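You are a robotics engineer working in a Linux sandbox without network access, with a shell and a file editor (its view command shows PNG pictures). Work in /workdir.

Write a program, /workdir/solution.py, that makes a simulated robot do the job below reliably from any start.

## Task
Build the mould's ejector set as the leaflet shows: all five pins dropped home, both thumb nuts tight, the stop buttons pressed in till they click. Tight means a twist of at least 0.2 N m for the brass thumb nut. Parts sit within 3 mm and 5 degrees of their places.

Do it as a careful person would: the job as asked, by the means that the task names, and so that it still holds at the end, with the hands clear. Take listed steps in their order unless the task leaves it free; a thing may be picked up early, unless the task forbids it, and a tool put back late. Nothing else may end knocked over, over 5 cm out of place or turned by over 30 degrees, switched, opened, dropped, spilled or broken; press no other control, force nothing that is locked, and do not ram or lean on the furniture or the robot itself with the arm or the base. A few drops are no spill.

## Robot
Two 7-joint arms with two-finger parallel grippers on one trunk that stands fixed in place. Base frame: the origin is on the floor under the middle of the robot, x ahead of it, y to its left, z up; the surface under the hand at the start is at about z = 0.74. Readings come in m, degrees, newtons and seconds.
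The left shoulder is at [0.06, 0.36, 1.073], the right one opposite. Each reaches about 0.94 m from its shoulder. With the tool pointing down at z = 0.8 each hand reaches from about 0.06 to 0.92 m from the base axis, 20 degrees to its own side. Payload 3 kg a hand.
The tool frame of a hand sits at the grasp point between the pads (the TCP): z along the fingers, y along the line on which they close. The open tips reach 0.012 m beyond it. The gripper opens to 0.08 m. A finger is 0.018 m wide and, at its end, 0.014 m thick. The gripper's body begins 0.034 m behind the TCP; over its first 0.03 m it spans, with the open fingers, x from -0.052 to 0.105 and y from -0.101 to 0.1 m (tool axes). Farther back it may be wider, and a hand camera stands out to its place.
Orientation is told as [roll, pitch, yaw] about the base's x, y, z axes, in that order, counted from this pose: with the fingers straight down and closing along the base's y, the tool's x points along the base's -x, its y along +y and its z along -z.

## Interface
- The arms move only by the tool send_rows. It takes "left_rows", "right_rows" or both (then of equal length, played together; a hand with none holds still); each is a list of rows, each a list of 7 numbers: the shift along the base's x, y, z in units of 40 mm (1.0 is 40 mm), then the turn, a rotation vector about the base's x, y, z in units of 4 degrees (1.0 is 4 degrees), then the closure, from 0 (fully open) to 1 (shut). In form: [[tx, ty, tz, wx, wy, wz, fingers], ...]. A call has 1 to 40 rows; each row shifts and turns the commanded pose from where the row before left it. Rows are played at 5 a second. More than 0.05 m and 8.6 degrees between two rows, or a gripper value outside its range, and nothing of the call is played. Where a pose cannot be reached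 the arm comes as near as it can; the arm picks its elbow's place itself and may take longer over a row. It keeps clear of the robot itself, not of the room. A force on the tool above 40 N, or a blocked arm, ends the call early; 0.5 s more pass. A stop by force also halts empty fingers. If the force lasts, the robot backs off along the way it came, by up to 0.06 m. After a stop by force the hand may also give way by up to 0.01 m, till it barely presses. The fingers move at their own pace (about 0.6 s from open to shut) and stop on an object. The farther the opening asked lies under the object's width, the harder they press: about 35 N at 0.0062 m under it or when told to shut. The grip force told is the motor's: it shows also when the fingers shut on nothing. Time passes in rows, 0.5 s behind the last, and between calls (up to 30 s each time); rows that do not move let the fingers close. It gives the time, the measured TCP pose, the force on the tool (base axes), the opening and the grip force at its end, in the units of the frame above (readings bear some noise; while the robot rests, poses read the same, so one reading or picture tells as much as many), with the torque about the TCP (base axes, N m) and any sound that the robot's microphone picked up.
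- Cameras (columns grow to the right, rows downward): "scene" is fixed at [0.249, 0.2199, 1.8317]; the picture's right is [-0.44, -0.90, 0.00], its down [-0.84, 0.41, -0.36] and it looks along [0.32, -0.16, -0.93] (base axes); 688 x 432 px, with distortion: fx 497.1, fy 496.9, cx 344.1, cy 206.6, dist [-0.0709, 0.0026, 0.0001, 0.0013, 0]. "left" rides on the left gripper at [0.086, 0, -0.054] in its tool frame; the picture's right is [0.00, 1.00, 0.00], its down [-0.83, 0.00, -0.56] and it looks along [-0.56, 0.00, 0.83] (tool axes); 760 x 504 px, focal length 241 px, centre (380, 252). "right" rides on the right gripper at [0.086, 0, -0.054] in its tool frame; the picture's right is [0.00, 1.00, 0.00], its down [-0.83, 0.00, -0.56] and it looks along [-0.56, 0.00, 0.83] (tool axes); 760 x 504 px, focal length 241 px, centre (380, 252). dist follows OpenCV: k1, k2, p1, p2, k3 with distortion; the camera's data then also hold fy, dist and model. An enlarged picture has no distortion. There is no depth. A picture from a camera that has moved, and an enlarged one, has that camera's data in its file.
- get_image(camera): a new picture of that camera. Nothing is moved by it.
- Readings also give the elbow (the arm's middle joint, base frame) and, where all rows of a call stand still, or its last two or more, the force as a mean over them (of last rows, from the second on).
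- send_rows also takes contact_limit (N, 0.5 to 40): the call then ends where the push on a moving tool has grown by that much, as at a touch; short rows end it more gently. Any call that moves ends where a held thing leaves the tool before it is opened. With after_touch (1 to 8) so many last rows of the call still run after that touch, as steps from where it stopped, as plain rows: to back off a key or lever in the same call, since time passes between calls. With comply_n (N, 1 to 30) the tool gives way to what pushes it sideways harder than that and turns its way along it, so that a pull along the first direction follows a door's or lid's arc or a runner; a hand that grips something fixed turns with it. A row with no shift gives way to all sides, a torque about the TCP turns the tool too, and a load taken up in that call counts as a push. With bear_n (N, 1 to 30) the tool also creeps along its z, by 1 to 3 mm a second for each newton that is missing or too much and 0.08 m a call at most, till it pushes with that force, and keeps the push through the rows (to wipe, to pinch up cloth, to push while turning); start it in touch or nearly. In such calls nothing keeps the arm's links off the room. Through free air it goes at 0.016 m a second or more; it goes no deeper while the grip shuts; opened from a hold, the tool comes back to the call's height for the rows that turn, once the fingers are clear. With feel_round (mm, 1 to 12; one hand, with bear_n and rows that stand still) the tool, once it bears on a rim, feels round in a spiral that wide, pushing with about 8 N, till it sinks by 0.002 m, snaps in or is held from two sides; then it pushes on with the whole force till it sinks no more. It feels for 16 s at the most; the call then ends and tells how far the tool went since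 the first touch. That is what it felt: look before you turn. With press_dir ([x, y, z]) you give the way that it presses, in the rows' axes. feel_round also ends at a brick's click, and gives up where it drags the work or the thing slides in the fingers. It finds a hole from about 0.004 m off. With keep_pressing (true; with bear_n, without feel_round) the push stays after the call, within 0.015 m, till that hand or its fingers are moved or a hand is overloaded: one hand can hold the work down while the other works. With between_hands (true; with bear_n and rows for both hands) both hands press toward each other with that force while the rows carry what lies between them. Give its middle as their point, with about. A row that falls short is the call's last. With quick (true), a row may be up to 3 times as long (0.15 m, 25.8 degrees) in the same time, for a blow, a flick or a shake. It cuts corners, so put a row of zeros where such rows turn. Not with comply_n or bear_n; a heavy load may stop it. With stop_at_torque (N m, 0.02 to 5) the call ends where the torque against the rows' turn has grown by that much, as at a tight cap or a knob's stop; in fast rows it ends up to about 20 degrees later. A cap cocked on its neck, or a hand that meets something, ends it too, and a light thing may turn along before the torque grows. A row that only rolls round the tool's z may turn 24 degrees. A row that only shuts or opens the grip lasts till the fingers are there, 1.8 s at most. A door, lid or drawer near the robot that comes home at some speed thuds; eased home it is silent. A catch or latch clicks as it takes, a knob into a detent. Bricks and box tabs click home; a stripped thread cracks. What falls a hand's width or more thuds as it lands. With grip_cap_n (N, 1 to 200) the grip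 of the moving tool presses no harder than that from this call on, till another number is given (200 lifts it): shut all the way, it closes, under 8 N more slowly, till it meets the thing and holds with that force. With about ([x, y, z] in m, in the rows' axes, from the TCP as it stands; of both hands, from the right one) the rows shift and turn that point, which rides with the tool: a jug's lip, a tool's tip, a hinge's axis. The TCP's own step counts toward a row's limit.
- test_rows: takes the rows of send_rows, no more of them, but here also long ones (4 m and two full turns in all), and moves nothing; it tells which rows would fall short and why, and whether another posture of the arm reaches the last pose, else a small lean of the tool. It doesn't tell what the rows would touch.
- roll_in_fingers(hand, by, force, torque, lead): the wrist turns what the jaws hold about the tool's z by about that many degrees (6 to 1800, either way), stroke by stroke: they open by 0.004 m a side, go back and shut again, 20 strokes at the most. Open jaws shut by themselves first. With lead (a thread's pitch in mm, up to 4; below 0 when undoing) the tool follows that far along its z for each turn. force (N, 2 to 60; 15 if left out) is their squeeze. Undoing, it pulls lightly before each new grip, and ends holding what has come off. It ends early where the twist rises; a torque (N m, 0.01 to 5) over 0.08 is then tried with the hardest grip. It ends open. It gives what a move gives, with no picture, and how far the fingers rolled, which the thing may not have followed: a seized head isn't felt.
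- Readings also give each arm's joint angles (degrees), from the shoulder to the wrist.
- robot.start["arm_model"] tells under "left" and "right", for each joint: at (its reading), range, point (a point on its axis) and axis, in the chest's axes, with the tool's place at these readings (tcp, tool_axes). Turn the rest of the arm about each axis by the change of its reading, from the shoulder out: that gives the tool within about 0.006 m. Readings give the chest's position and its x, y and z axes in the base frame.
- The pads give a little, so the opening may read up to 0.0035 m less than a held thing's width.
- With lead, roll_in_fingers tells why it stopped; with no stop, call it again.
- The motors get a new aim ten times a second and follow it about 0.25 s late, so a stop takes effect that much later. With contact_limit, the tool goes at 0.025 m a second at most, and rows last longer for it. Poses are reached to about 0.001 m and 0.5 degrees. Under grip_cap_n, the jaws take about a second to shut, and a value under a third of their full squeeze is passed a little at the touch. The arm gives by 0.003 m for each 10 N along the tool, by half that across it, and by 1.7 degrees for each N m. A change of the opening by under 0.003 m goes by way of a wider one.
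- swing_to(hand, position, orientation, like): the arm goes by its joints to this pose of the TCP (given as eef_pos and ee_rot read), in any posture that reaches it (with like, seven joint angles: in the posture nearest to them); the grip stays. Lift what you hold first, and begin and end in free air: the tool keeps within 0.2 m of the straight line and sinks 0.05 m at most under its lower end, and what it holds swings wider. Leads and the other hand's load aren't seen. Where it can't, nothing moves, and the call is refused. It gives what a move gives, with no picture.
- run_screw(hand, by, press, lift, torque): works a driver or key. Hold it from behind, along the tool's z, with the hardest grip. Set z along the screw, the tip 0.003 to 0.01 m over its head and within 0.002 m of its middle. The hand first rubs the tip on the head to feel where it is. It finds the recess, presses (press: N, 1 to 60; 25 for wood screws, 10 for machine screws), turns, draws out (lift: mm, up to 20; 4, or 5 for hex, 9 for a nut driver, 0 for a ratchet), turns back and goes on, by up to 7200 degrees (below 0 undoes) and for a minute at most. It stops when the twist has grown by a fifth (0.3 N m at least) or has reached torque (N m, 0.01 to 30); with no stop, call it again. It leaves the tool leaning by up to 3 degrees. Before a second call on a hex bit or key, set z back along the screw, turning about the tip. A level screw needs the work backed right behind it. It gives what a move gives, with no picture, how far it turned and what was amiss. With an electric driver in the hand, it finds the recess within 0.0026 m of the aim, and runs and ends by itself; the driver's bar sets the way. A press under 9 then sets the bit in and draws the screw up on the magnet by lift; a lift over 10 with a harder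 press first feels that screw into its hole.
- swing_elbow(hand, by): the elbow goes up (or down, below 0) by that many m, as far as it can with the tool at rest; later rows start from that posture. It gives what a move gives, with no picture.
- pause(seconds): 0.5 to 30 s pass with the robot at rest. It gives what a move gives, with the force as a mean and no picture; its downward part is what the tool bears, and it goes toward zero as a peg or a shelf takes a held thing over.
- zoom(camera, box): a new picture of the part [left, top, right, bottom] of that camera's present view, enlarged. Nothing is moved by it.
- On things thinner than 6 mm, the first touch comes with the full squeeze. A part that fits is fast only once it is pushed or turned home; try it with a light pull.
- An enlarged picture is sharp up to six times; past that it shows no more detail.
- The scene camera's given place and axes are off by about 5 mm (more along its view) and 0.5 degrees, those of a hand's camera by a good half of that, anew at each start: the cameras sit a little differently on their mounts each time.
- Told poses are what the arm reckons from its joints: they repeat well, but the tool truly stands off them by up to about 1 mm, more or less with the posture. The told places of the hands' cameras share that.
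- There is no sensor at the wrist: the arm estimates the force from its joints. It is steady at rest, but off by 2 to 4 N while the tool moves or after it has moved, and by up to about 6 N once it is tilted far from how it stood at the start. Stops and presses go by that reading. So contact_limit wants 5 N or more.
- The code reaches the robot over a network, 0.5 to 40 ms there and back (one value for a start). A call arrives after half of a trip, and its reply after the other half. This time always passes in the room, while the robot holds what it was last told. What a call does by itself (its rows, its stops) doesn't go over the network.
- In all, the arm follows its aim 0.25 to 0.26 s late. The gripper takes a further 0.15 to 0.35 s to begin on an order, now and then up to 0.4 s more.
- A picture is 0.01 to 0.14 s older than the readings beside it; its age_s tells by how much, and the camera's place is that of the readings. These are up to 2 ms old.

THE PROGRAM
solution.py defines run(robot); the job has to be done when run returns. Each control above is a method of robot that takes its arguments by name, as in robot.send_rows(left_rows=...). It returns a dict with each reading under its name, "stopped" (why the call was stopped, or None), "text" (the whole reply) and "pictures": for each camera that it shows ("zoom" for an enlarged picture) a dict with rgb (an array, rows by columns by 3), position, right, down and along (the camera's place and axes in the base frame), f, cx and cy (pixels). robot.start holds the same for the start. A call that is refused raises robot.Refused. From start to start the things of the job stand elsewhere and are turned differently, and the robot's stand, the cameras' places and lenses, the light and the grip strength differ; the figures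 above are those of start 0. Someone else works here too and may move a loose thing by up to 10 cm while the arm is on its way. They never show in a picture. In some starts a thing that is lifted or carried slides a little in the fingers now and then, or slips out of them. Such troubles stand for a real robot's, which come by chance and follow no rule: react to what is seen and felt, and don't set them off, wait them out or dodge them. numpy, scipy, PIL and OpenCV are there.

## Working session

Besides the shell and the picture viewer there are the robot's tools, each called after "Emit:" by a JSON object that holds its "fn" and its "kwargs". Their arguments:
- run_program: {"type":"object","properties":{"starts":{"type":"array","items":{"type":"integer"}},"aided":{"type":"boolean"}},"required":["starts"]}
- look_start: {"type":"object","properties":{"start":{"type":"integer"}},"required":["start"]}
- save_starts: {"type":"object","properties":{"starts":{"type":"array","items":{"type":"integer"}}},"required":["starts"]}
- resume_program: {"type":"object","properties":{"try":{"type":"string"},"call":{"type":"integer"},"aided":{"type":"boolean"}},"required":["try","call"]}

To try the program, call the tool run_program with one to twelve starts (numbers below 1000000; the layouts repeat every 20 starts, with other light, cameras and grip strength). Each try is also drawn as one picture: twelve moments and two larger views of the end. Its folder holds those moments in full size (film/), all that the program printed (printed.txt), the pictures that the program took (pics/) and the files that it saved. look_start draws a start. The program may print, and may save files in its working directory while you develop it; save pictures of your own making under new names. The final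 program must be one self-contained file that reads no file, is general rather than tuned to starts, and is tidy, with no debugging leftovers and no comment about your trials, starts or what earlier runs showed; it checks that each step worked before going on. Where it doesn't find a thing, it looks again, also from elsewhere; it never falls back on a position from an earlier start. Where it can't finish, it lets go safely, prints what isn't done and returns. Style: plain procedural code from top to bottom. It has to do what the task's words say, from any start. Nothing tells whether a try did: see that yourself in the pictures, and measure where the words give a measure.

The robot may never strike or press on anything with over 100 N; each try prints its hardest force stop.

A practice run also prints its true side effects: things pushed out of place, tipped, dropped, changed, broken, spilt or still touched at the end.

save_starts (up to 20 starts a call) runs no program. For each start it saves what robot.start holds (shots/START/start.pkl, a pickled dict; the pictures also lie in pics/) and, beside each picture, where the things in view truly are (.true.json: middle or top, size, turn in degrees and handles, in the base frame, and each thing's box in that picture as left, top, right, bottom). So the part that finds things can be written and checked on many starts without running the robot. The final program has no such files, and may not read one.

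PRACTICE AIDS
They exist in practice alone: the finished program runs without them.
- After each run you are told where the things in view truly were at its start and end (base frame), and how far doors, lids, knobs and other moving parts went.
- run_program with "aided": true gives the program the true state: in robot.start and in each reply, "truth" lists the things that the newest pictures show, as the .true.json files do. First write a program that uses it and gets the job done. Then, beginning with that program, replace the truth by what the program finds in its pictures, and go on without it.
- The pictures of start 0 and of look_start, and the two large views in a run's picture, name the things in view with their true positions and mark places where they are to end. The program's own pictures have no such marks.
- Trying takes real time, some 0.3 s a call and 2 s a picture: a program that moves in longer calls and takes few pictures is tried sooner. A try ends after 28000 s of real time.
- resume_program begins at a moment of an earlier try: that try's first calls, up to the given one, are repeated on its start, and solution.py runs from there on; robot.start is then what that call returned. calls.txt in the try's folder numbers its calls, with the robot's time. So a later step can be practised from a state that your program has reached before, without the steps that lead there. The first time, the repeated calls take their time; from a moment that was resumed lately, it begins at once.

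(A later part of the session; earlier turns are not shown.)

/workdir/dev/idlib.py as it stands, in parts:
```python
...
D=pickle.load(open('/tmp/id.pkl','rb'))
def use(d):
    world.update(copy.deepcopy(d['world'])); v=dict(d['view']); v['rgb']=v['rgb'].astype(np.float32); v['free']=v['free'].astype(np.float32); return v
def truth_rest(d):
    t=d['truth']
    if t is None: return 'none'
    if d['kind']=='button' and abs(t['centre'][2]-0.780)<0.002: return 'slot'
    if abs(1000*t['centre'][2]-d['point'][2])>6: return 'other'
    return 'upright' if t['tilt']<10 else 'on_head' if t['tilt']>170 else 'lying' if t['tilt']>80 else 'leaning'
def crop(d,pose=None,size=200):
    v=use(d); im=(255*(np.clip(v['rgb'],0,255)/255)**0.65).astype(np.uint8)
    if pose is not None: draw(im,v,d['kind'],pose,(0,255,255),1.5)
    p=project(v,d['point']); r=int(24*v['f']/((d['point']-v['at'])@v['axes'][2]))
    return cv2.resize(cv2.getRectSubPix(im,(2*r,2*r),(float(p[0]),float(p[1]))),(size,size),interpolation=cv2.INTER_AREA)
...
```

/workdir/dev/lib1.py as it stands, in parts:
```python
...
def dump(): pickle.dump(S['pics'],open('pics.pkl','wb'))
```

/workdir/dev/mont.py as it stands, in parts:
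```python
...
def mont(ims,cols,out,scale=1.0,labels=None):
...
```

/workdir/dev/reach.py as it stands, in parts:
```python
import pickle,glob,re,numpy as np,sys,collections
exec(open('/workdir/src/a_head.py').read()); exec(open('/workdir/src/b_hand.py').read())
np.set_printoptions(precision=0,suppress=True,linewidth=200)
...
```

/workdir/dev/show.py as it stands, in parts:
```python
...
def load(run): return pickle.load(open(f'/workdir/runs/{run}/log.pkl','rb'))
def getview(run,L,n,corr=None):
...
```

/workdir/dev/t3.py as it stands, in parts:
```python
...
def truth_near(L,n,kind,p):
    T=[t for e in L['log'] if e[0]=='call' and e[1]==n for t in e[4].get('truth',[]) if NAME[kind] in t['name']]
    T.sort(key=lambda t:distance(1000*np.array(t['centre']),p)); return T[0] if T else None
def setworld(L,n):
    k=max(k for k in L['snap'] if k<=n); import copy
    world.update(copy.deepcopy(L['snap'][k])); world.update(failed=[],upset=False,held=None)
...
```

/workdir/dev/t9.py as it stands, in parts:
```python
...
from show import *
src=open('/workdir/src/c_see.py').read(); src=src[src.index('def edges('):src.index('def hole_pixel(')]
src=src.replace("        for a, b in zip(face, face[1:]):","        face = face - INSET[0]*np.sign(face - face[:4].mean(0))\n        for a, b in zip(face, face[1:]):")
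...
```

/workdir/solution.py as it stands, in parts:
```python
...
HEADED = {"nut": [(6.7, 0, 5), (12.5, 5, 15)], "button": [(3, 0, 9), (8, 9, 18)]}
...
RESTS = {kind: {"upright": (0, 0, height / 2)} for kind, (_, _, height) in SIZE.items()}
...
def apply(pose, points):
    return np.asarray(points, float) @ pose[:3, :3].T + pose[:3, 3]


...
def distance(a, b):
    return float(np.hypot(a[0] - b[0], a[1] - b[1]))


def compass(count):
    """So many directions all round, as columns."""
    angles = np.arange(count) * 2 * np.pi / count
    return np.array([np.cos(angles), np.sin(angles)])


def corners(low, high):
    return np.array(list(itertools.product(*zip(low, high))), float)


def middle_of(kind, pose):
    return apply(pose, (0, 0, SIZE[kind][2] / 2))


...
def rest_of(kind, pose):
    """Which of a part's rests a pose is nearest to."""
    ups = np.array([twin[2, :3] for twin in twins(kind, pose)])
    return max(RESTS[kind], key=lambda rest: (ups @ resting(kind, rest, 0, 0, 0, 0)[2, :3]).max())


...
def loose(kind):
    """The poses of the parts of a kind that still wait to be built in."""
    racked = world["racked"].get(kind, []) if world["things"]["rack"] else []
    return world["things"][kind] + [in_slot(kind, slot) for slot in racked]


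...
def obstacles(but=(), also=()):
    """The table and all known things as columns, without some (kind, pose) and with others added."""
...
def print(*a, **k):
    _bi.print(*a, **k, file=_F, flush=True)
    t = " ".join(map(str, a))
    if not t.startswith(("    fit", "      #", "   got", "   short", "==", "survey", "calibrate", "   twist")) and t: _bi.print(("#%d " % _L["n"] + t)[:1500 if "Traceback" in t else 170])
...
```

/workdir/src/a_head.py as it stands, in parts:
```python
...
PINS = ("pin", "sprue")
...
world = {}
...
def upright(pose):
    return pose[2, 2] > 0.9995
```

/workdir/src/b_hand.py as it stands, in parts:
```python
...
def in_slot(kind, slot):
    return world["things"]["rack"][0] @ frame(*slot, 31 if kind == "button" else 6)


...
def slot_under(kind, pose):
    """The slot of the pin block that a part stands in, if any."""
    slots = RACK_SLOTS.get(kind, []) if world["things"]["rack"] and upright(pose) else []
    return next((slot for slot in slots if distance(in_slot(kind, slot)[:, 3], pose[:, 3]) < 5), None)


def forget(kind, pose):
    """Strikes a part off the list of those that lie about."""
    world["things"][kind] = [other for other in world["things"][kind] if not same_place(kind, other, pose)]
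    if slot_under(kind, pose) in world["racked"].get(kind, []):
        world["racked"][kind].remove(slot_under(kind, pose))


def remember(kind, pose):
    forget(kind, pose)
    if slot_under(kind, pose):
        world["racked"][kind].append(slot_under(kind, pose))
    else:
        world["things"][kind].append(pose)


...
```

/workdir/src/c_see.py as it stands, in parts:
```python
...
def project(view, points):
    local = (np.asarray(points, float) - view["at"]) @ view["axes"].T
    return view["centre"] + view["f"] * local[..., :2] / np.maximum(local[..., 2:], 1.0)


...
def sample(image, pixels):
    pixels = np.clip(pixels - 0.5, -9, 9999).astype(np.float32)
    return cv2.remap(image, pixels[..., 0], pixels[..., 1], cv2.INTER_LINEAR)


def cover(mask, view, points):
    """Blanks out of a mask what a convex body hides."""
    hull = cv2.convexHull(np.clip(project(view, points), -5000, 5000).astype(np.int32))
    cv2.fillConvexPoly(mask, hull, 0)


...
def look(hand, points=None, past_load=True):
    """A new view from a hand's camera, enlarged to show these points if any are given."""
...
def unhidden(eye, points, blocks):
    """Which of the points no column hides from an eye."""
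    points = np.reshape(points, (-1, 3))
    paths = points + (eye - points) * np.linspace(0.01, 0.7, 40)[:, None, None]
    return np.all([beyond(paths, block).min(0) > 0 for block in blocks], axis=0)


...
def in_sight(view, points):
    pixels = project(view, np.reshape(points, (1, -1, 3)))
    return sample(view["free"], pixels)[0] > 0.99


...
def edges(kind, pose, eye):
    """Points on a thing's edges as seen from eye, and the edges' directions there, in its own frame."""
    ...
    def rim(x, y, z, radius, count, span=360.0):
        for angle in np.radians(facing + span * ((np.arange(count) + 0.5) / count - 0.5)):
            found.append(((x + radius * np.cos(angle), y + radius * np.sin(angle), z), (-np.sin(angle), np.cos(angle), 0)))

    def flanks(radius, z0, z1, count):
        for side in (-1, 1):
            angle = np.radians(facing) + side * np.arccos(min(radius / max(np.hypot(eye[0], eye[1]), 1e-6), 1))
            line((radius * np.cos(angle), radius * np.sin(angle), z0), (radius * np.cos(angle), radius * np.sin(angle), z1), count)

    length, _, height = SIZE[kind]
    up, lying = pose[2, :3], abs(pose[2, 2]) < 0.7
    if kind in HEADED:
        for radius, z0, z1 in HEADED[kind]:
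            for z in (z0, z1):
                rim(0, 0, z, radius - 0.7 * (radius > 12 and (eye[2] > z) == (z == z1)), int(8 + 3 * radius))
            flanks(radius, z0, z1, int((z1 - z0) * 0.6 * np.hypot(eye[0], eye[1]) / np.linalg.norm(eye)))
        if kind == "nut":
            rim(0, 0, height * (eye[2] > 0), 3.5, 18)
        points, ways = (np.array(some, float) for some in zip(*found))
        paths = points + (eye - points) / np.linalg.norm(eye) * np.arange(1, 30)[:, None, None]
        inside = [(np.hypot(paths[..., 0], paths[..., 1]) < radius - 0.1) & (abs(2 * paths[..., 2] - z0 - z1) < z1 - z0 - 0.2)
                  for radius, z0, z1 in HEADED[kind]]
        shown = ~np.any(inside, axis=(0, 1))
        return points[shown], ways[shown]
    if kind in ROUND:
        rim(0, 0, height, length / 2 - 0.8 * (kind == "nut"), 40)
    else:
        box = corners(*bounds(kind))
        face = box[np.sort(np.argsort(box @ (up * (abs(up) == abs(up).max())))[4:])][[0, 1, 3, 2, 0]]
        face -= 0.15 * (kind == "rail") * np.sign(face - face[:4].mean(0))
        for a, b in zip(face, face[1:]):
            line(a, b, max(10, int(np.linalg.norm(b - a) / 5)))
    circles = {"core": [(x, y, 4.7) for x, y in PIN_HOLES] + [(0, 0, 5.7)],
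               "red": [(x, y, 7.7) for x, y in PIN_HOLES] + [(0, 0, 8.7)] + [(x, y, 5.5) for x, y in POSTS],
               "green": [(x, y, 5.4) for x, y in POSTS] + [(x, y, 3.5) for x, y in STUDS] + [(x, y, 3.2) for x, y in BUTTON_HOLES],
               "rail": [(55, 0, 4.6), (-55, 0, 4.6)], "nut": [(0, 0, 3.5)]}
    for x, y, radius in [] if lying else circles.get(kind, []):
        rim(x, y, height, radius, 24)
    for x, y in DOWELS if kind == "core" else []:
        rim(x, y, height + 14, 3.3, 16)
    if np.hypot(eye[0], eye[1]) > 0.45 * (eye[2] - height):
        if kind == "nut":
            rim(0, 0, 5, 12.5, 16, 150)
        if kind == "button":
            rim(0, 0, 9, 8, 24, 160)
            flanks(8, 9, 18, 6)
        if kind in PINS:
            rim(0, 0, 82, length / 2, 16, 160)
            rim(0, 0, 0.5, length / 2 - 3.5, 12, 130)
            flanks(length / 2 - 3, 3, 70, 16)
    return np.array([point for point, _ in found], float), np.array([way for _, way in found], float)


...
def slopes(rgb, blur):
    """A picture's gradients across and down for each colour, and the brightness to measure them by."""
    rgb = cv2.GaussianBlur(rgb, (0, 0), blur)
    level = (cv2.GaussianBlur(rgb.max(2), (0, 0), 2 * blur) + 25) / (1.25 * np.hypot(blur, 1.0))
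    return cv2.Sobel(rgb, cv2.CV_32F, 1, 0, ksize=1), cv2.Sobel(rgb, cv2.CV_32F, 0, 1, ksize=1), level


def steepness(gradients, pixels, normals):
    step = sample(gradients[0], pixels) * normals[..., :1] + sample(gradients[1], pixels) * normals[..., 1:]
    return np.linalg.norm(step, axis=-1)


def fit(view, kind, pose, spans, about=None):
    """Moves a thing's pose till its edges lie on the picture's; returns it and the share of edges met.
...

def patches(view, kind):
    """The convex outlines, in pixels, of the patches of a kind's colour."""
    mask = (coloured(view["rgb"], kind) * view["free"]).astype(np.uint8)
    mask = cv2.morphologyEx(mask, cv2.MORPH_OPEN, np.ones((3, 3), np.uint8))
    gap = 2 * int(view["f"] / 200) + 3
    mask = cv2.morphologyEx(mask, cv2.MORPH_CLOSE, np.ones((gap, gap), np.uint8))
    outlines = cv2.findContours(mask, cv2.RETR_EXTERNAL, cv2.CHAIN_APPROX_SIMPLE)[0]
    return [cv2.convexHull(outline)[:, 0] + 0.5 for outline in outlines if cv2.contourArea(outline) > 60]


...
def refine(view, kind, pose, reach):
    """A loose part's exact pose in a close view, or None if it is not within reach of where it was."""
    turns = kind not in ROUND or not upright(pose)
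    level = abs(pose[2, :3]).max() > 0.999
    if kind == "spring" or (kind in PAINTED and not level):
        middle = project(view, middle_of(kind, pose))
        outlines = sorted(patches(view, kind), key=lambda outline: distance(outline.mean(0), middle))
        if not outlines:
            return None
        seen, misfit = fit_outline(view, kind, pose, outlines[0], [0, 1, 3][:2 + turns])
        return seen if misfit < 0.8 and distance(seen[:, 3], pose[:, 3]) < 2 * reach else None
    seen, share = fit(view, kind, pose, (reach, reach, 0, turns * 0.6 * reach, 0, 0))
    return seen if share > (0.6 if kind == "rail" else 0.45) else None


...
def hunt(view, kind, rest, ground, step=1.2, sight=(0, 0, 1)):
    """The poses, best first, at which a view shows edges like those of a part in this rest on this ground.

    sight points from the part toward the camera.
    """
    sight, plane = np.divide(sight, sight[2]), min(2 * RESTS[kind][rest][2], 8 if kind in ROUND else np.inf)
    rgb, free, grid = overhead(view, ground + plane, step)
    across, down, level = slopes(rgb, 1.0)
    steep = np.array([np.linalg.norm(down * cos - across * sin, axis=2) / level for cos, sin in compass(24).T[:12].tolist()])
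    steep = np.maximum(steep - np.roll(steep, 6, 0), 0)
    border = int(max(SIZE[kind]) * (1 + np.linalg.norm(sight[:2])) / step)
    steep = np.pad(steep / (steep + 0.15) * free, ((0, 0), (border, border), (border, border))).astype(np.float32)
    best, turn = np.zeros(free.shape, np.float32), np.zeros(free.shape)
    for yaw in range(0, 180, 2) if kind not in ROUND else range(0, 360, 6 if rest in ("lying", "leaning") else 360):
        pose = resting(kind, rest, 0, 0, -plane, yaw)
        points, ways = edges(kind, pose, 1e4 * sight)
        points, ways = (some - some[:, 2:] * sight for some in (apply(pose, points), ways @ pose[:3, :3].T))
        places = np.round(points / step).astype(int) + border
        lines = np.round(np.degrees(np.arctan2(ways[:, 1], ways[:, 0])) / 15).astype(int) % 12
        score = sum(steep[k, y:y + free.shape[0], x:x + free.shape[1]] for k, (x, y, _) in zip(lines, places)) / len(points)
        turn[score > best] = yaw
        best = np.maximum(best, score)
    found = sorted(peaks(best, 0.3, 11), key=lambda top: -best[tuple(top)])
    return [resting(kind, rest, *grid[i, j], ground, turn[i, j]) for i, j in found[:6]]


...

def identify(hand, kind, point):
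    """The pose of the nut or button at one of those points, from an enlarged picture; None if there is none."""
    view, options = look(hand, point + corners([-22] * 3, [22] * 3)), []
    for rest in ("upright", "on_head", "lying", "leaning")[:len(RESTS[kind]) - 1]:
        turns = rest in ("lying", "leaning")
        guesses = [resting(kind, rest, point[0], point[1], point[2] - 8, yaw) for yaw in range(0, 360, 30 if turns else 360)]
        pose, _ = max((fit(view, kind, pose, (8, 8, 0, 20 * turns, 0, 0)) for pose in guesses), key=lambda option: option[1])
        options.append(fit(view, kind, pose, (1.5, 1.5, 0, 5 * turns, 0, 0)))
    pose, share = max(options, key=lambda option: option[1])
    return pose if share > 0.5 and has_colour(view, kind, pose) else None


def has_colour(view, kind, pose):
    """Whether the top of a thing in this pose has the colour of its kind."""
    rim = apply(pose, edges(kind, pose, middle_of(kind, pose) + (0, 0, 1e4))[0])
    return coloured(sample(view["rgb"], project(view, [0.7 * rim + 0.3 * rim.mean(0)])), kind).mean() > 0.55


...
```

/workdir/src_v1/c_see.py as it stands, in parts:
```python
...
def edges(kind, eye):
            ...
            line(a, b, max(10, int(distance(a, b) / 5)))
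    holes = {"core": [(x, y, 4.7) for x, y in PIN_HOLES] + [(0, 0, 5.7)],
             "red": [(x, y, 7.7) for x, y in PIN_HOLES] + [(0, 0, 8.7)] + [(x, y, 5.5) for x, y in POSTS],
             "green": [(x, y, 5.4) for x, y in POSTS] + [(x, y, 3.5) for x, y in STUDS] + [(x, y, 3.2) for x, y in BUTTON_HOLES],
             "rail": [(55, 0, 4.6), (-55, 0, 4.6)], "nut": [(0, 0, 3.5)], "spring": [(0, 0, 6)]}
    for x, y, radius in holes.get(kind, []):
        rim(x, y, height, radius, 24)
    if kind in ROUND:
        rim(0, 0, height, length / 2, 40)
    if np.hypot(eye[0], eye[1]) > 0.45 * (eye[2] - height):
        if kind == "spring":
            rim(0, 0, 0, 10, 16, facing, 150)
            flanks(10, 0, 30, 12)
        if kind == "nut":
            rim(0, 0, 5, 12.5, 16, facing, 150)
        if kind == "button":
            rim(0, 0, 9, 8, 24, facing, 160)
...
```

```bash
cd /workdir; python3 - <<'E'
import re
p='src/c_see.py'; s=open(p).read()
old=s[s.index('def identify(hand'):s.index('def has_colour')]
new='''def likeness(view, kind, pose):
    """How well the picture bears out a nut's or button's edges, and the share of its outline that it shows."""
    points, ways = edges(kind, pose, view["at"])
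    pixels = project(view, apply(pose, points))[None]
    along = project(view, apply(pose, points + ways)) - pixels[0]
    length = np.linalg.norm(along, axis=1) + 1e-9
    per_mm = view["f"] / np.linalg.norm(pose[:3, 3] - view["at"])
    gradients = slopes(view["rgb"], 0.3 * per_mm)
    across, lengthwise = (steepness(gradients, pixels, way / length[:, None])[0] for way in (along[:, ::-1] * (1, -1), along))
    clarity = np.maximum(across - lengthwise, 0) / (across + 0.05 * sample(gradients[2], pixels)[0] + 1e-9)
    shown = in_sight(view, apply(pose, points))
    shown &= unhidden(view["at"], apply(pose, points), obstacles(but=[(kind, other) for other in loose(kind)]))
    outside = np.ones_like(view["free"])
    for radius, z0, z1 in HEADED[kind]:
        cover(outside, view, apply(pose, [(x, y, z) for x, y in (radius - 1) * compass(24).T for z in (z0 + 1, z1 - 1)]))
    outline = length * (sample(cv2.erode(outside, np.ones((3, 3))), pixels)[0] > 0.5)
    return (length * shown) @ (clarity - 0.35), outline @ (shown & (clarity > 0.4)) / (outline.sum() + 1e-9)


def identify(hand, kind, point):
    """The pose of the nut or button at one of those points, from an enlarged picture; None if there is none."""
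    view, options = look(hand, point + corners([-22] * 3, [22] * 3)), []
    for rest in RESTS[kind].keys() - {"tipping"}:
        rough = hunt(view, kind, rest, point[2] - 8, 0.6, view["at"] - point)
        for pose in [pose for pose in rough if distance(middle_of(kind, pose), point) < 20][:2]:
            pose = fit(view, kind, pose, (1.5, 1.5, 0, 6 * (rest in ("lying", "leaning")), 0, 0))[0]
            options.append((*likeness(view, kind, pose), pose))
    _, share, pose = max(options, key=lambda option: option[0], default=(0, 0, None))
    return pose if share > 0.75 and has_colour(view, kind, pose) else None


'''
s=s.replace(old,new)
old='''        score = sum(steep[k, y:y + free.shape[0], x:x + free.shape[1]] for k, (x, y, _) in zip(lines, places)) / len(points)
'''
new='''        weights = np.linalg.norm(ways, axis=1) / np.linalg.norm(ways, axis=1).sum()
        score = sum(weight * steep[k, y:y + free.shape[0], x:x + free.shape[1]]
                    for k, weight, (x, y, _) in zip(lines, weights.tolist(), places))
'''
assert old in s
s=s.replace(old,new)
open(p,'w').write(s)
E
python3 dev/mk.py final; head -20 dev/show.py
cat > dev/t19.py <<'E'
from idlib import *
import solution as S
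from multiprocessing import Pool
cv2.setNumThreads(1)
def one(i):
    d=D[i]; view=use(d); kind=d['kind']; point=d['point']; options=[]; t0=time.time()
    for rest in RESTS[kind].keys() - {"tipping"}:
        rough = hunt(view, kind, rest, point[2] - 8, 0.6, view["at"] - point)
        for pose in [pose for pose in rough if distance(middle_of(kind, pose), point) < 20][:2]:
            pose = fit(view, kind, pose, (1.5, 1.5, 0, 6 * (rest in ("lying", "leaning")), 0, 0))[0]
            options.append((*likeness(view, kind, pose), pose))
    sc, share, pose = max(options, key=lambda option: option[0], default=(0, 0, None))
    return sc,share,pose,pose is not None and has_colour(view,kind,pose),time.time()-t0
if __name__=='__main__':
    with Pool(2) as P: R=P.map(one,range(len(D)))
    print(np.percentile([r[-1] for r in R],[50,100])); pickle.dump(R,open('/tmp/idr2.pkl','wb'))
    P=[];N=[]
    for i,(d,(sc,sh,p,col,_)) in enumerate(zip(D,R)):
        t=truth_rest(d); rest='none' if p is None else rest_of(d['kind'],p)
        if t in('slot','other'): print('slot/other',i,t,rest,round(sh,2)) if sh>.6 else 0; continue
        if t!='none' and rest!=t: print('WRONG',i,t,rest,round(sh,2))
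        (N if t=='none' else P).append((sh,i,rest,p,t,col))
    P.sort(key=lambda x:x[0]); N.sort(key=lambda x:-x[0])
    def uniq(L,n):
        seen=set(); out=[]
        for x in L:
            d=D[x[1]]; k=(d['run'],tuple(np.round(d['point']/25)))
            if k not in seen: seen.add(k); out.append(x)
        return out[:n]
    B=uniq(P,16)+uniq(N,16)
    mont([crop(D[i],p,190) for m,i,rest,p,t,c in B],8,'/workdir/pics/m.png',1.0,['%d %s %s>%s %.2f %d'%(i,D[i]['kind'][0],t[:2],rest[:2],m,c) for m,i,rest,p,t,c in B])
    print('colour fails',[x[1] for x in P if not x[5]])
E
cd dev; OMP_NUM_THREADS=1 python3 t19.py
```

```text
"""show.py RUN cols scale n1 n2 ... : pictures by call number with the fits drawn"""
import pickle,sys,glob,cv2,numpy as np
sys.path.insert(0,'/workdir/dev')
from mont import mont
exec(''.join(open(f).read() for f in sorted(glob.glob('/workdir/src/[a-y]_*.py'))))
np.set_printoptions(precision=2,suppress=True,linewidth=170)
def load(run): return pickle.load(open(f'/workdir/runs/{run}/log.pkl','rb'))
def getview(run,L,n,corr=None):
    _,_,hand,pic,tool,op,c,bal=[e for e in L['log'] if e[0]=='view' and e[1]==n][0]
    fs=sorted((f for f in glob.glob(f'/workdir/runs/{run}/pics/*.png') if not f.split('/')[-1].startswith('000_')),key=lambda f:int(f.split('/')[-1].split('_')[0]))
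    order=[e[1] for e in L['log'] if e[0]=='call' and e[2] in('zoom','get_image')]
    f=fs[len(fs)-len(order)+order.index(n)]
    pic=dict(pic,rgb=cv2.imread(f)[...,::-1].copy())
    world.setdefault('correction',{})[hand]=c if corr is None else corr; world.setdefault('balance',{})[hand]=bal
    world.setdefault('things',{k:[] for k in SIZE}); world.setdefault('built',[]); world.setdefault('racked',{})
    return develop(hand,pic,tool,op)
def draw(im,v,kind,pose,col,r=1):
    P,_=edges(kind,pose,v['at'])
    for q in project(v,apply(pose,P)): cv2.circle(im,(int((q[0]-.5)*8),int((q[1]-.5)*8)),int(8*r),col,-1,cv2.LINE_AA,3)
if __name__=='__main__':
[1.28 3.15]
slot/other 23 slot on_head 0.96
slot/other 26 slot on_head 0.98
slot/other 28 slot on_head 0.96
slot/other 67 other on_head 0.79
slot/other 173 slot on_head 0.93
slot/other 176 slot on_head 1.0
slot/other 179 slot on_head 0.98
slot/other 185 slot on_head 0.81
slot/other 188 slot on_head 0.84
slot/other 191 slot upright 0.95
slot/other 192 slot on_head 1.0
slot/other 204 slot upright 0.64
slot/other 216 slot on_head 0.96
slot/other 219 slot on_head 0.98
colour fails []
```

View /workdir/pics/m.png

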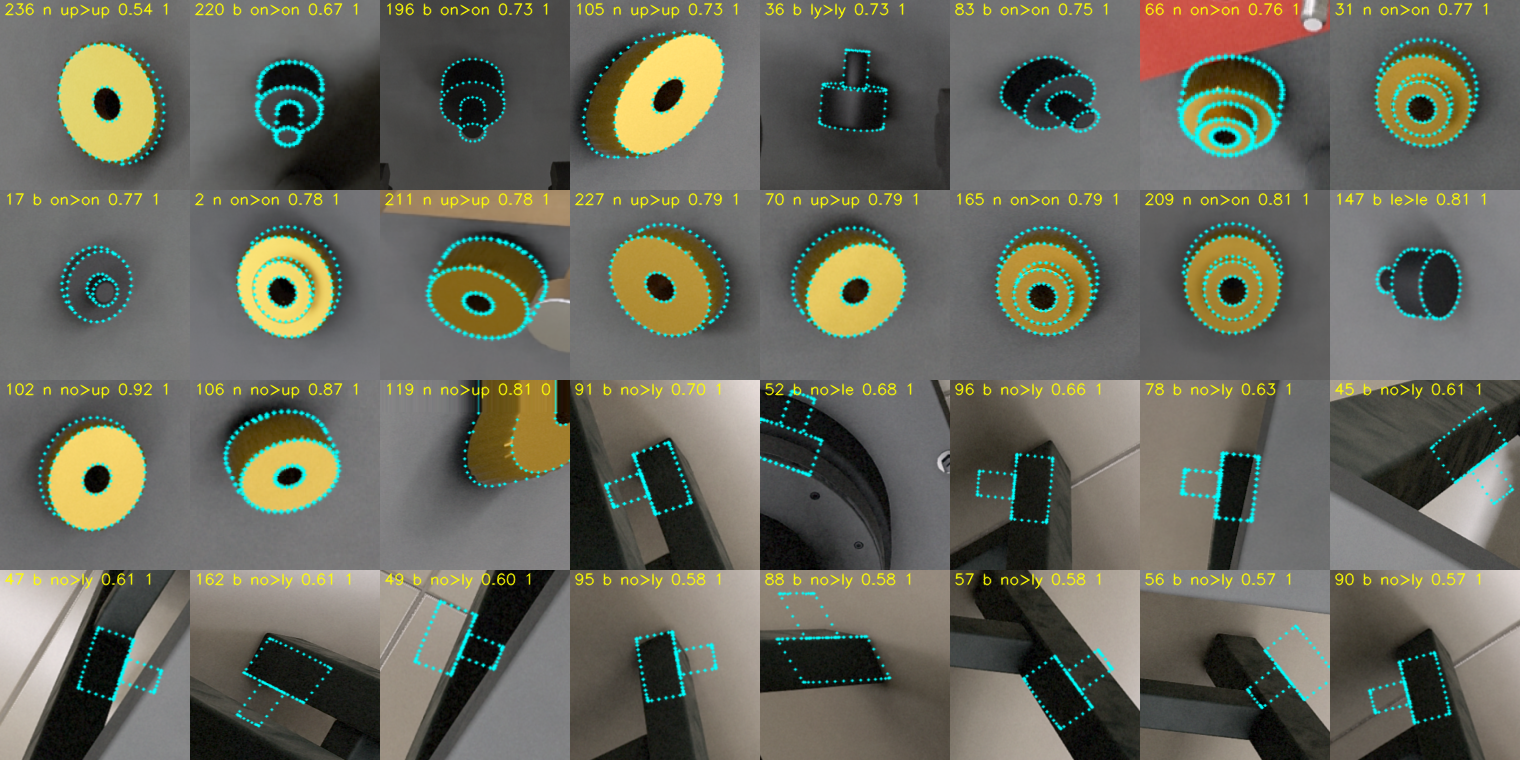

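```bash
cd /workdir/dev; cat > t20.py <<'E'
from idlib import *
R=pickle.load(open('/tmp/idr2.pkl','rb'))
def meas(view,kind,pose,off=0.8):
    points, ways = edges(kind, pose, view["at"])
    pixels = project(view, apply(pose, points))[None]
    along = project(view, apply(pose, points + ways)) - pixels[0]
    length = np.linalg.norm(along, axis=1) + 1e-9
    per_mm = view["f"] / np.linalg.norm(pose[:3, 3] - view["at"])
    normal=along[:, ::-1] * (1, -1)/length[:,None]*per_mm*off
    outside = np.ones_like(view["free"])
    for radius, z0, z1 in HEADED[kind]:
        cover(outside, view, apply(pose, [(x, y, z) for x, y in radius * compass(24).T for z in (z0, z1)]))
    rgb=cv2.GaussianBlur(view['rgb'],(0,0),0.3*per_mm)+8
    shade=np.log(rgb.max(2)) if kind=='button' else np.log(rgb[...,2]/rgb[...,0])
    side,step=(sample(im,pixels+normal)[0]-sample(im,pixels-normal)[0] for im in (outside,shade))
    side=np.round(side)
    shown = in_sight(view, apply(pose, points))
    shown &= unhidden(view["at"], apply(pose, points), obstacles(but=[(kind, other) for other in loose(kind)]))
    return [length@((step*side>t)&shown)/(length@abs(side)) for t in (0.05,0.1,0.2)]
for off in (0.6,1.0,1.5):
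  P={k:[] for k in HEADED};N={k:[] for k in HEADED}
  for i,(d,(sc,sh,p,col,_)) in enumerate(zip(D,R)):
    t=truth_rest(d)
    if t in('slot','other') or p is None: continue
    if t=='none' and d['kind']=='nut' and sh>.85: continue
    (N if t=='none' else P)[d['kind']].append((*meas(use(d),d['kind'],p,off),i))
  for k in HEADED:
    for j in range(3):
        print(off,k,j,'P',' '.join('%.2f(%d)'%(x[j],x[3]) for x in sorted(P[k],key=lambda x:x[j])[:4]),' N',' '.join('%.2f(%d)'%(x[j],x[3]) for x in sorted(N[k],key=lambda x:-x[j])[:4]))
E
OMP_NUM_THREADS=1 python3 t20.py
```

```text
0.6 nut 0 P 0.15(236) 0.76(66) 0.82(211) 0.84(210)  N 1.00(112) 0.96(119) 0.45(108) 0.34(232)
0.6 nut 1 P 0.15(236) 0.76(66) 0.82(211) 0.84(210)  N 1.00(112) 0.91(119) 0.44(108) 0.32(111)
0.6 nut 2 P 0.15(236) 0.54(144) 0.66(229) 0.69(115)  N 1.00(112) 0.78(119) 0.44(108) 0.26(111)
0.6 button 0 P 0.69(220) 0.74(74) 0.77(195) 0.83(36)  N 0.77(91) 0.70(34) 0.65(52) 0.63(157)
0.6 button 1 P 0.63(220) 0.71(74) 0.74(195) 0.79(17)  N 0.63(91) 0.58(34) 0.55(52) 0.54(78)
0.6 button 2 P 0.57(195) 0.60(74) 0.61(220) 0.68(17)  N 0.51(78) 0.49(52) 0.47(91) 0.47(96)
1.0 nut 0 P 0.42(236) 0.81(66) 0.90(211) 0.90(210)  N 1.00(112) 1.00(119) 0.45(232) 0.45(108)
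1.0 nut 1 P 0.42(236) 0.79(66) 0.90(211) 0.90(210)  N 1.00(112) 1.00(119) 0.45(232) 0.45(108)
1.0 nut 2 P 0.42(236) 0.79(66) 0.88(211) 0.89(210)  N 1.00(112) 0.96(119) 0.45(232) 0.44(108)
1.0 button 0 P 0.67(220) 0.70(74) 0.76(195) 0.85(36)  N 0.73(34) 0.71(157) 0.70(91) 0.69(52)
1.0 button 1 P 0.63(220) 0.67(74) 0.70(195) 0.77(17)  N 0.65(34) 0.64(91) 0.63(95) 0.59(44)
1.0 button 2 P 0.57(195) 0.59(220) 0.59(74) 0.67(17)  N 0.57(78) 0.54(95) 0.54(91) 0.54(52)
1.5 nut 0 P 0.57(236) 0.80(66) 0.91(211) 0.91(210)  N 1.00(112) 1.00(119) 0.50(111) 0.49(232)
1.5 nut 1 P 0.57(236) 0.80(66) 0.91(211) 0.91(210)  N 1.00(112) 1.00(119) 0.49(232) 0.47(111)
1.5 nut 2 P 0.57(236) 0.80(66) 0.91(211) 0.91(210)  N 1.00(112) 1.00(119) 0.49(232) 0.46(111)
1.5 button 0 P 0.61(220) 0.69(74) 0.74(195) 0.76(36)  N 0.78(215) 0.77(95) 0.74(84) 0.72(91)
1.5 button 1 P 0.60(220) 0.64(74) 0.67(195) 0.73(36)  N 0.70(34) 0.68(91) 0.66(162) 0.65(42)
1.5 button 2 P 0.51(195) 0.53(220) 0.56(74) 0.57(24)  N 0.62(57) 0.60(34) 0.59(44) 0.58(95)
```

```bash
cd /workdir/dev; cat > t21.py <<'E'
from idlib import *
R=pickle.load(open('/tmp/idr2.pkl','rb'))
out=collections.defaultdict(list)
for i,(d,(sc,sh,p,col,_)) in enumerate(zip(D,R)):
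    t=truth_rest(d)
    if t=='none' and p is not None and d['kind']=='button' and sh>0.45:
        out[d['run']].append('%d(%d,%d,%d)%.2f/%.0f'%(i,*d['point'],sh,sc))
for k,v in out.items(): print(k,' '.join(v))
print(sorted(round(r[0]) for d,r in zip(D,R) if truth_rest(d) not in('none','slot','other') and d['kind']=='button'))
E
OMP_NUM_THREADS=1 python3 t21.py; cd ..; python3 - <<'E'
import json,glob
for f in sorted(glob.glob('/workdir/shots/*/pics/*scene*.true.json'))[:2]: print(f, open(f).read()[:600])
import cv2,numpy as np
ims=[cv2.imread(sorted(glob.glob(f'/workdir/shots/{s}/pics/*scene*.png'))[0]) for s in (0,3,5,8,11,14)]
cv2.imwrite('/workdir/pics/m.png',np.vstack([np.hstack(ims[i:i+2]) for i in (0,2,4)]))
E
```

```text
032_start2 45(428,667,748)0.61/85 46(322,589,748)0.47/58 47(702,665,748)0.61/67 48(650,659,748)0.57/53 49(640,658,748)0.60/56 50(288,483,748)0.61/22 51(270,497,748)0.55/16 52(292,468,748)0.68/48 55(289,545,748)0.54/22 56(623,662,748)0.57/69 57(608,678,748)0.58/54 59(316,515,748)0.57/97 61(280,683,748)0.46/29
032_start3 75(372,223,748)0.47/21 76(372,232,748)0.49/30 78(368,44,748)0.63/65 84(317,184,748)0.57/74 85(317,-159,748)0.56/96 87(270,411,748)0.51/42 88(270,-2,748)0.58/87 90(311,245,748)0.57/53 91(311,318,748)0.70/59 95(278,461,748)0.58/54 96(278,388,748)0.66/67
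032_start4 125(653,-330,748)0.47/31
032_start6 148(273,248,748)0.48/31 153(172,464,748)0.49/58 156(252,448,748)0.56/24 157(276,319,748)0.51/37 161(228,411,748)0.56/62 162(228,483,748)0.61/51
032_start7 168(508,-162,821)0.55/48
032_start9 215(566,485,748)0.51/23
[56, 67, 79, 81, 82, 85, 86, 87, 89, 90, 91, 93, 98, 98, 98, 104, 105, 106, 106, 107, 107, 108, 113, 115, 121, 121, 123, 123, 123, 124, 127, 129, 132, 143, 144, 145, 186, 197]
/workdir/shots/0/pics/000_scene.true.json {"time_s": 0.0, "things": [{"name": "mould core plate", "centre": [0.511, 0.082, 0.803], "size": [0.19, 0.132, 0.126], "yaw": 122.0, "tilt": 0, "foot_top_z": [0.74, 0.866], "box": [334, 200, 396, 308]}, {"name": "ejector pin", "centre": [0.566, -0.092, 0.79], "size": [0.014, 0.014, 0.088], "yaw": -81.0, "tilt": 0, "foot_top_z": [0.746, 0.834], "box": [403, 190, 411, 204]}, {"name": "ejector pin", "centre": [0.573, -0.142, 0.79], "size": [0.014, 0.014, 0.088], "yaw": -81.0, "tilt": 0, "foot_top_z": [0.746, 0.834], "box": [421, 178, 429, 193]}, {"name": "ejector pin", "centre": [0.581, -0.191, 0
/workdir/shots/1/pics/000_scene.true.json {"time_s": 0.0, "things": [{"name": "mould core plate", "centre": [0.461, 0.079, 0.803], "size": [0.19, 0.132, 0.126], "yaw": -51.0, "tilt": 0, "foot_top_z": [0.74, 0.866], "box": [336, 184, 421, 268]}, {"name": "ejector pin", "centre": [0.647, -0.101, 0.79], "size": [0.014, 0.014, 0.088], "yaw": -92.0, "tilt": 0, "foot_top_z": [0.746, 0.834], "box": [324, 162, 329, 181]}, {"name": "ejector pin", "centre": [0.645, -0.151, 0.79], "size": [0.014, 0.014, 0.088], "yaw": -92.0, "tilt": 0, "foot_top_z": [0.746, 0.834], "box": [330, 153, 335, 173]}, {"name": "ejector pin", "centre": [0.644, -0.201, 0
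```

View /workdir/pics/m.png

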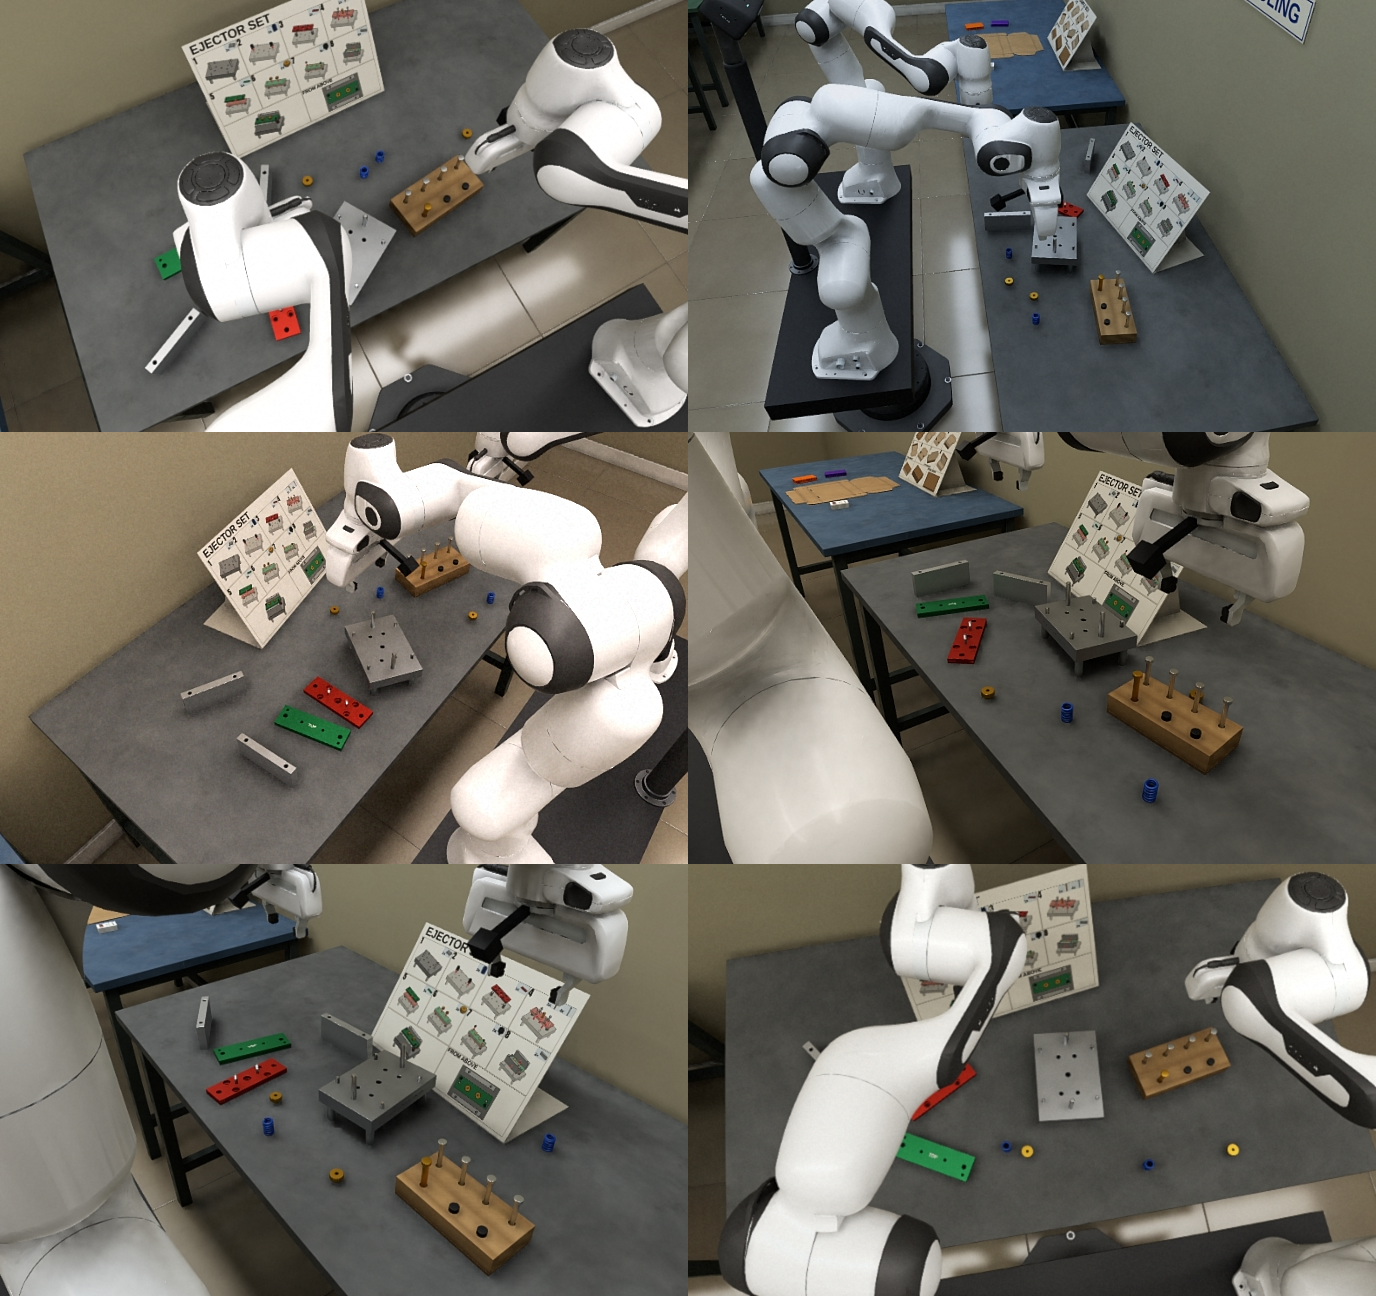

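```bash
cd /workdir; python3 - <<'E'
p='src/c_see.py'; s=open(p).read()
old=s[s.index('def likeness('):s.index('def identify(hand')]
s=s.replace(old,'')
new='''def likeness(view, kind, pose):
    """How clearly a picture shows the edges of a thing in this pose: their mean over a neutral mark, and their length."""
    points, ways = edges(kind, pose, view["at"])
    pixels = project(view, apply(pose, points))[None]
    along = project(view, apply(pose, points + ways)) - pixels[0]
    length = np.linalg.norm(along, axis=1) + 1e-9
    gradients = slopes(view["rgb"], max(0.3 * view["f"] / np.linalg.norm(pose[:3, 3] - view["at"]), 0.5))
    across, lengthwise = (steepness(gradients, pixels, way / length[:, None])[0] for way in (along[:, ::-1] * (1, -1), along))
    clarity = np.maximum(across - lengthwise, 0) / (across + 0.05 * sample(gradients[2], pixels)[0] + 1e-9)
    shown = unhidden(view["at"], apply(pose, points), obstacles(but=[(kind, other) for other in loose(kind)]))
    return np.average((clarity - 0.35) * shown * in_sight(view, apply(pose, points)), weights=length), length.sum()


'''
s=s.replace('def patches(view, kind):',new+'def patches(view, kind):')
s=s.replace('''    _, share, pose = max(options, key=lambda option: option[0], default=(0, 0, None))
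    return pose if share > 0.75 and has_colour(view, kind, pose) else None''','''    clarity, _, pose = max(options, key=lambda option: option[0] * option[1], default=(0, 0, None))
    return pose if clarity > 0.24 and has_colour(view, kind, pose) else None''')
old=s[s.index('''    if np.hypot(eye[0], eye[1]) > 0.45 * (eye[2] - height):'''):s.index('''    return np.array([point for point, _ in found], float)''')]
s=s.replace(old,'''    if kind in PINS and np.hypot(eye[0], eye[1]) > 0.45 * (eye[2] - height):
        rim(0, 0, 82, length / 2, 16, 160)
        rim(0, 0, 0.5, length / 2 - 3.5, 12, 130)
        flanks(length / 2 - 3, 3, 70, 16)
''')
s=s.replace(''', (-55, 0, 4.6)], "nut": [(0, 0, 3.5)]}''',''', (-55, 0, 4.6)]}''')
s=s.replace('''rim(0, 0, height, length / 2 - 0.8 * (kind == "nut"), 40)''','''rim(0, 0, height, length / 2, 40)''')
open(p,'w').write(s)
E
cat > dev/t22.py <<'E'
"""normal-flow nut/button fits: new edges against the old results, with likeness"""
from t3 import *
from multiprocessing import Pool
cv2.setNumThreads(1)
def one(run):
    L=load(run); out=[]
    for e in L['log']:
        if e[0]=='fit' and e[2] in HEADED and e[5] is None and e[1]>min(L['snap']):
            setworld(L,e[1]); v=getview(run,L,e[1]); kind=e[2]
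            if e[3][2,3]>840: world['things'][kind]=[]
            else:
                forget(kind,e[3]); remember(kind,e[3])
            t=truth_near(L,e[1],kind,e[3][:,3]); p,sh=fit(v,kind,e[3],e[4]); lk=likeness(v,kind,p)[0]
            err=(np.nan,np.nan) if t is None else (distance(p[:,3],1000*np.array(t['centre'])),distance(e[7][:,3],1000*np.array(t['centre'])))
            out.append((kind,'seat' if e[3][2,3]>840 else 'r%d'%e[4][0],run,e[1],sh,e[8],lk,distance(p[:,3],e[7][:,3]),*err))
    return out
if __name__=='__main__':
    runs=sorted(r.split('/')[-1] for g in sys.argv[1:] for r in glob.glob('/workdir/runs/'+g))
    with Pool(2) as P: R=sum(P.map(one,runs),[])
    G=collections.defaultdict(list)
    for r in R: G[r[:2]].append(r)
    for k,g in sorted(G.items()):
        A=np.array([r[4:] for r in g]); print(k,len(g))
        for j,nm in enumerate(('share','old share','likeness','diff','err','old err')): print('    ',nm,np.nanpercentile(A[:,j],[0,10,50,90,100]))
        print('     worst',[(r[2],r[3],round(r[4],2),round(r[5],2),round(r[7],1)) for r in sorted(g,key=lambda r:r[4])[:3]])
E
cd dev; OMP_NUM_THREADS=1 python3 t22.py '030_*' '027_*' 2>&1 | sed 's/np.float[0-9]*//g' | grep -v -i warn
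```

```text
  return _nanquantile_unchecked(
('button', 'r3') 52
     share [0.   0.6  0.91 0.96 1.  ]
     old share [0.   0.59 0.69 0.97 1.  ]
     likeness [-0.06  0.32  0.41  0.43  0.45]
     diff [0.   0.   0.02 0.06 0.67]
     err [nan nan nan nan nan]
     old err [nan nan nan nan nan]
     worst [('030_start42', 369, 0.0, 0.0, 0.0), ('030_start42', 369, 0.0, 0.0, 0.0), ('030_start42', 369, 0.0, 0.0, 0.0)]
('button', 'r4') 46
     share [0.38 0.56 0.7  0.87 0.9 ]
     old share [0.47 0.62 0.65 0.7  0.72]
     likeness [0.02 0.44 0.47 0.49 0.51]
     diff [0.05 0.06 0.76 2.89 3.03]
     err [nan nan nan nan nan]
     old err [nan nan nan nan nan]
     worst [('030_start42', 391, (0.38), (0.48), 0.3), ('030_start35', 456, (0.54), (0.65), 1.6), ('030_start43', 387, (0.54), (0.68), 1.6)]
('button', 'seat') 43
     share [0.7  0.78 0.91 0.96 0.98]
     old share [0.55 0.62 0.75 1.   1.  ]
     likeness [0.2  0.29 0.33 0.37 0.4 ]
     diff [0.   0.   0.01 0.04 0.33]
     err [nan nan nan nan nan]
     old err [nan nan nan nan nan]
     worst [('030_start57', 434, (0.7), (0.78), 0.0), ('030_start43', 385, (0.72), (0.79), 0.0), ('027_start32', 410, (0.74), (0.68), 0.0)]
('nut', 'r3') 53
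     share [0.   0.64 0.91 0.98 1.  ]
     old share [0.14 0.69 0.86 0.96 1.  ]
     likeness [-0.27  0.32  0.38  0.46  0.54]
     diff [0.01 0.02 0.04 0.11 1.82]
     err [nan nan nan nan nan]
     old err [nan nan nan nan nan]
     worst [('027_start58', 322, 0.0, (0.52), 1.8), ('030_start57', 237, (0.09), (0.14), 0.1), ('027_start58', 329, (0.09), (0.14), 1.2)]
('nut', 'r8') 47
     share [0.   0.53 0.6  0.7  0.72]
     old share [0.17 0.56 0.77 0.91 1.  ]
     likeness [-0.21  0.47  0.49  0.51  0.52]
     diff [0.02 0.05 0.16 0.45 5.31]
     err [nan nan nan nan nan]
     old err [nan nan nan nan nan]
     worst [('027_start58', 329, 0.0, (0.17), 5.3), ('027_start29', 283, (0.47), (0.5), 0.5), ('027_start33', 205, (0.49), (0.55), 0.9)]
('nut', 'seat') 44
     share [0.75 0.83 0.89 0.95 0.97]
     old share [0.66 0.76 0.85 0.9  0.94]
     likeness [0.19 0.24 0.34 0.42 0.45]
     diff [0.   0.01 0.04 0.09 0.14]
     err [nan nan nan nan nan]
     old err [nan nan nan nan nan]
     worst [('030_start46', 370, (0.75), (0.84), 0.1), ('030_start46', 298, (0.78), (0.84), 0.1), ('027_start58', 400, (0.8), (0.74), 0.1)]
```

```bash
cd /workdir; python3 - <<'E'
p='src/c_see.py'; s=open(p).read()
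s=s.replace('''    return seen if share > (0.6 if kind == "rail" else 0.45) else None
''','''    if kind in HEADED:
        return seen if likeness(view, kind, seen)[0] > 0.24 else None
    return seen if share > (0.6 if kind == "rail" else 0.45) else None
''')
open(p,'w').write(s)
p='src/b_hand.py'; s=open(p).read()
s=s.replace('''if world["things"]["rack"] and upright(pose) else []
    return next((slot for slot in slots if distance(in_slot(kind, slot)[:, 3], pose[:, 3]) < 5), None)''','''if world["things"]["rack"] and abs(pose[2, 2]) > 0.9995 else []
    return next((slot for slot in slots if distance(in_slot(kind, slot)[:, 3], pose[:, 3]) < 5), None)''')
open(p,'w').write(s)
E
cat > dev/t23.py <<'E'
from t3 import *
from multiprocessing import Pool
cv2.setNumThreads(1)
def one(run):
    L=load(run); out=[]
    F=[e for e in L['log'] if e[0]=='fit' and e[2]=='button' and e[5] is None]
    for e,f in zip(F,F[1:]):
        if e[4][0]==4 and f[4][0]==3 and f[8]>.5:
            setworld(L,e[1]); v=getview(run,L,e[1]); forget('button',e[3]); remember('button',e[3])
            r=[]
            for reach in (4,2):
                p,sh=fit(v,'button',e[3],(reach,reach,0,0,0,0)); r+= [distance(p[:,3],f[7][:,3]),likeness(v,'button',p)[0]]
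            out.append((distance(e[3][:,3],f[7][:,3]),distance(e[7][:,3],f[7][:,3]),*r))
    return out
if __name__=='__main__':
    runs=sorted(r.split('/')[-1] for g in sys.argv[1:] for r in glob.glob('/workdir/runs/'+g))
    with Pool(2) as P: R=np.array(sum(P.map(one,runs),[]))
    for j,n in enumerate(('slot','old','new4','lk4','new2','lk2')): print(n,np.percentile(R[:,j],[0,10,50,90,100]))
E
cd dev; OMP_NUM_THREADS=1 python3 t23.py '030_*' '027_*'; sed -n 1,80p t11.py
```

```text
slot [0.07 0.52 1.16 1.66 2.32]
old [0.12 0.41 1.06 2.95 3.44]
new4 [0.08 0.36 0.65 1.36 2.28]
lk4 [0.44 0.45 0.47 0.49 0.51]
new2 [0.08 0.36 0.65 1.37 2.28]
lk2 [0.44 0.44 0.47 0.49 0.51]
"""feasibility for parts moved at random by up to 100 mm (mode m) or dropped on the way (mode d)"""
import sys; sys.path.insert(0,'/workdir/dev')
from t5 import *
import copy,collections
from multiprocessing import Pool
snaps=pickle.load(open('/workdir/dev/layouts.pkl','rb'))
def case(a):
    kind,n,rest,mode,s,k=a; rng=np.random.default_rng(s*100+k)
    layout(s); world['things']=copy.deepcopy(snaps[s]['things']); world['built']=STEPS[:n]
    for kk,_ in STEPS[:n]: world['things'][kk]=[]; world['racked'][kk]=[]
    p0=world['things'][kind].pop(k%len(world['things'][kind])); core=world['things']['core'][0]
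    for _ in range(200):
        if mode=='m': a=rng.uniform(0,6.28); c=p0[:2,3]+rng.uniform(50,100)*np.array([np.cos(a),np.sin(a)]); yaw=heading(p0)+rng.uniform(-20,20)
        else: c=p0[:2,3]+(core[:2,3]-p0[:2,3])*rng.uniform(0,.9)+rng.normal(0,25,2); yaw=rng.uniform(0,360)
        p=resting(kind,rest,*c,TABLE,yaw)
        if gaps(apply(p,box_points(*bounds(kind),8)),obstacles()[1:]).min()>(5 if mode=='m' else 1): break
    seq=[]; remember(kind,p); gap=gaps(apply(p,box_points(*bounds(kind),8)),obstacles([(kind,p)])[1:]).min()
    for it in range(5):
        try: w=way_for(kind,p,seat(STEPS[n][1])) or way_to_make_room(kind,p,seat(STEPS[n][1]))
        except Trouble: seq.append('X'); break
        if not w['goals']: seq.append('in'); break
        goal=ranked(w['hand'],w['goals'],w['tool'],w['loose'],obstacles([(w['kind'],w['pose'])]))[0][1]
        mine=w['kind']==kind and same_place(kind,w['pose'],p)
        forget(w['kind'],w['pose']); remember(w['kind'],goal)
        if mine: p=goal
        seq.append(rest_of(kind,goal) if mine else 'other')
    return ' '.join(seq),(s,k,round(gap),tuple(np.round(c).astype(int).tolist()))
if __name__=='__main__':
  with Pool(2) as P:
    for spec in sys.argv[2:]:
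        kind,rest,mode=spec.split(':'); n=[s[0] for s in STEPS].index(kind); t0=time.time()
        R=P.map(case,[(kind,n,rest,mode,s,k) for s in sorted(snaps) for k in range(int(sys.argv[1]))])
        print(spec,collections.Counter(r[0] for r in R).most_common(),'%.0fs'%(time.time()-t0)); print('    ',[r[1] for r in R if 'X' in r[0]],flush=True)
```

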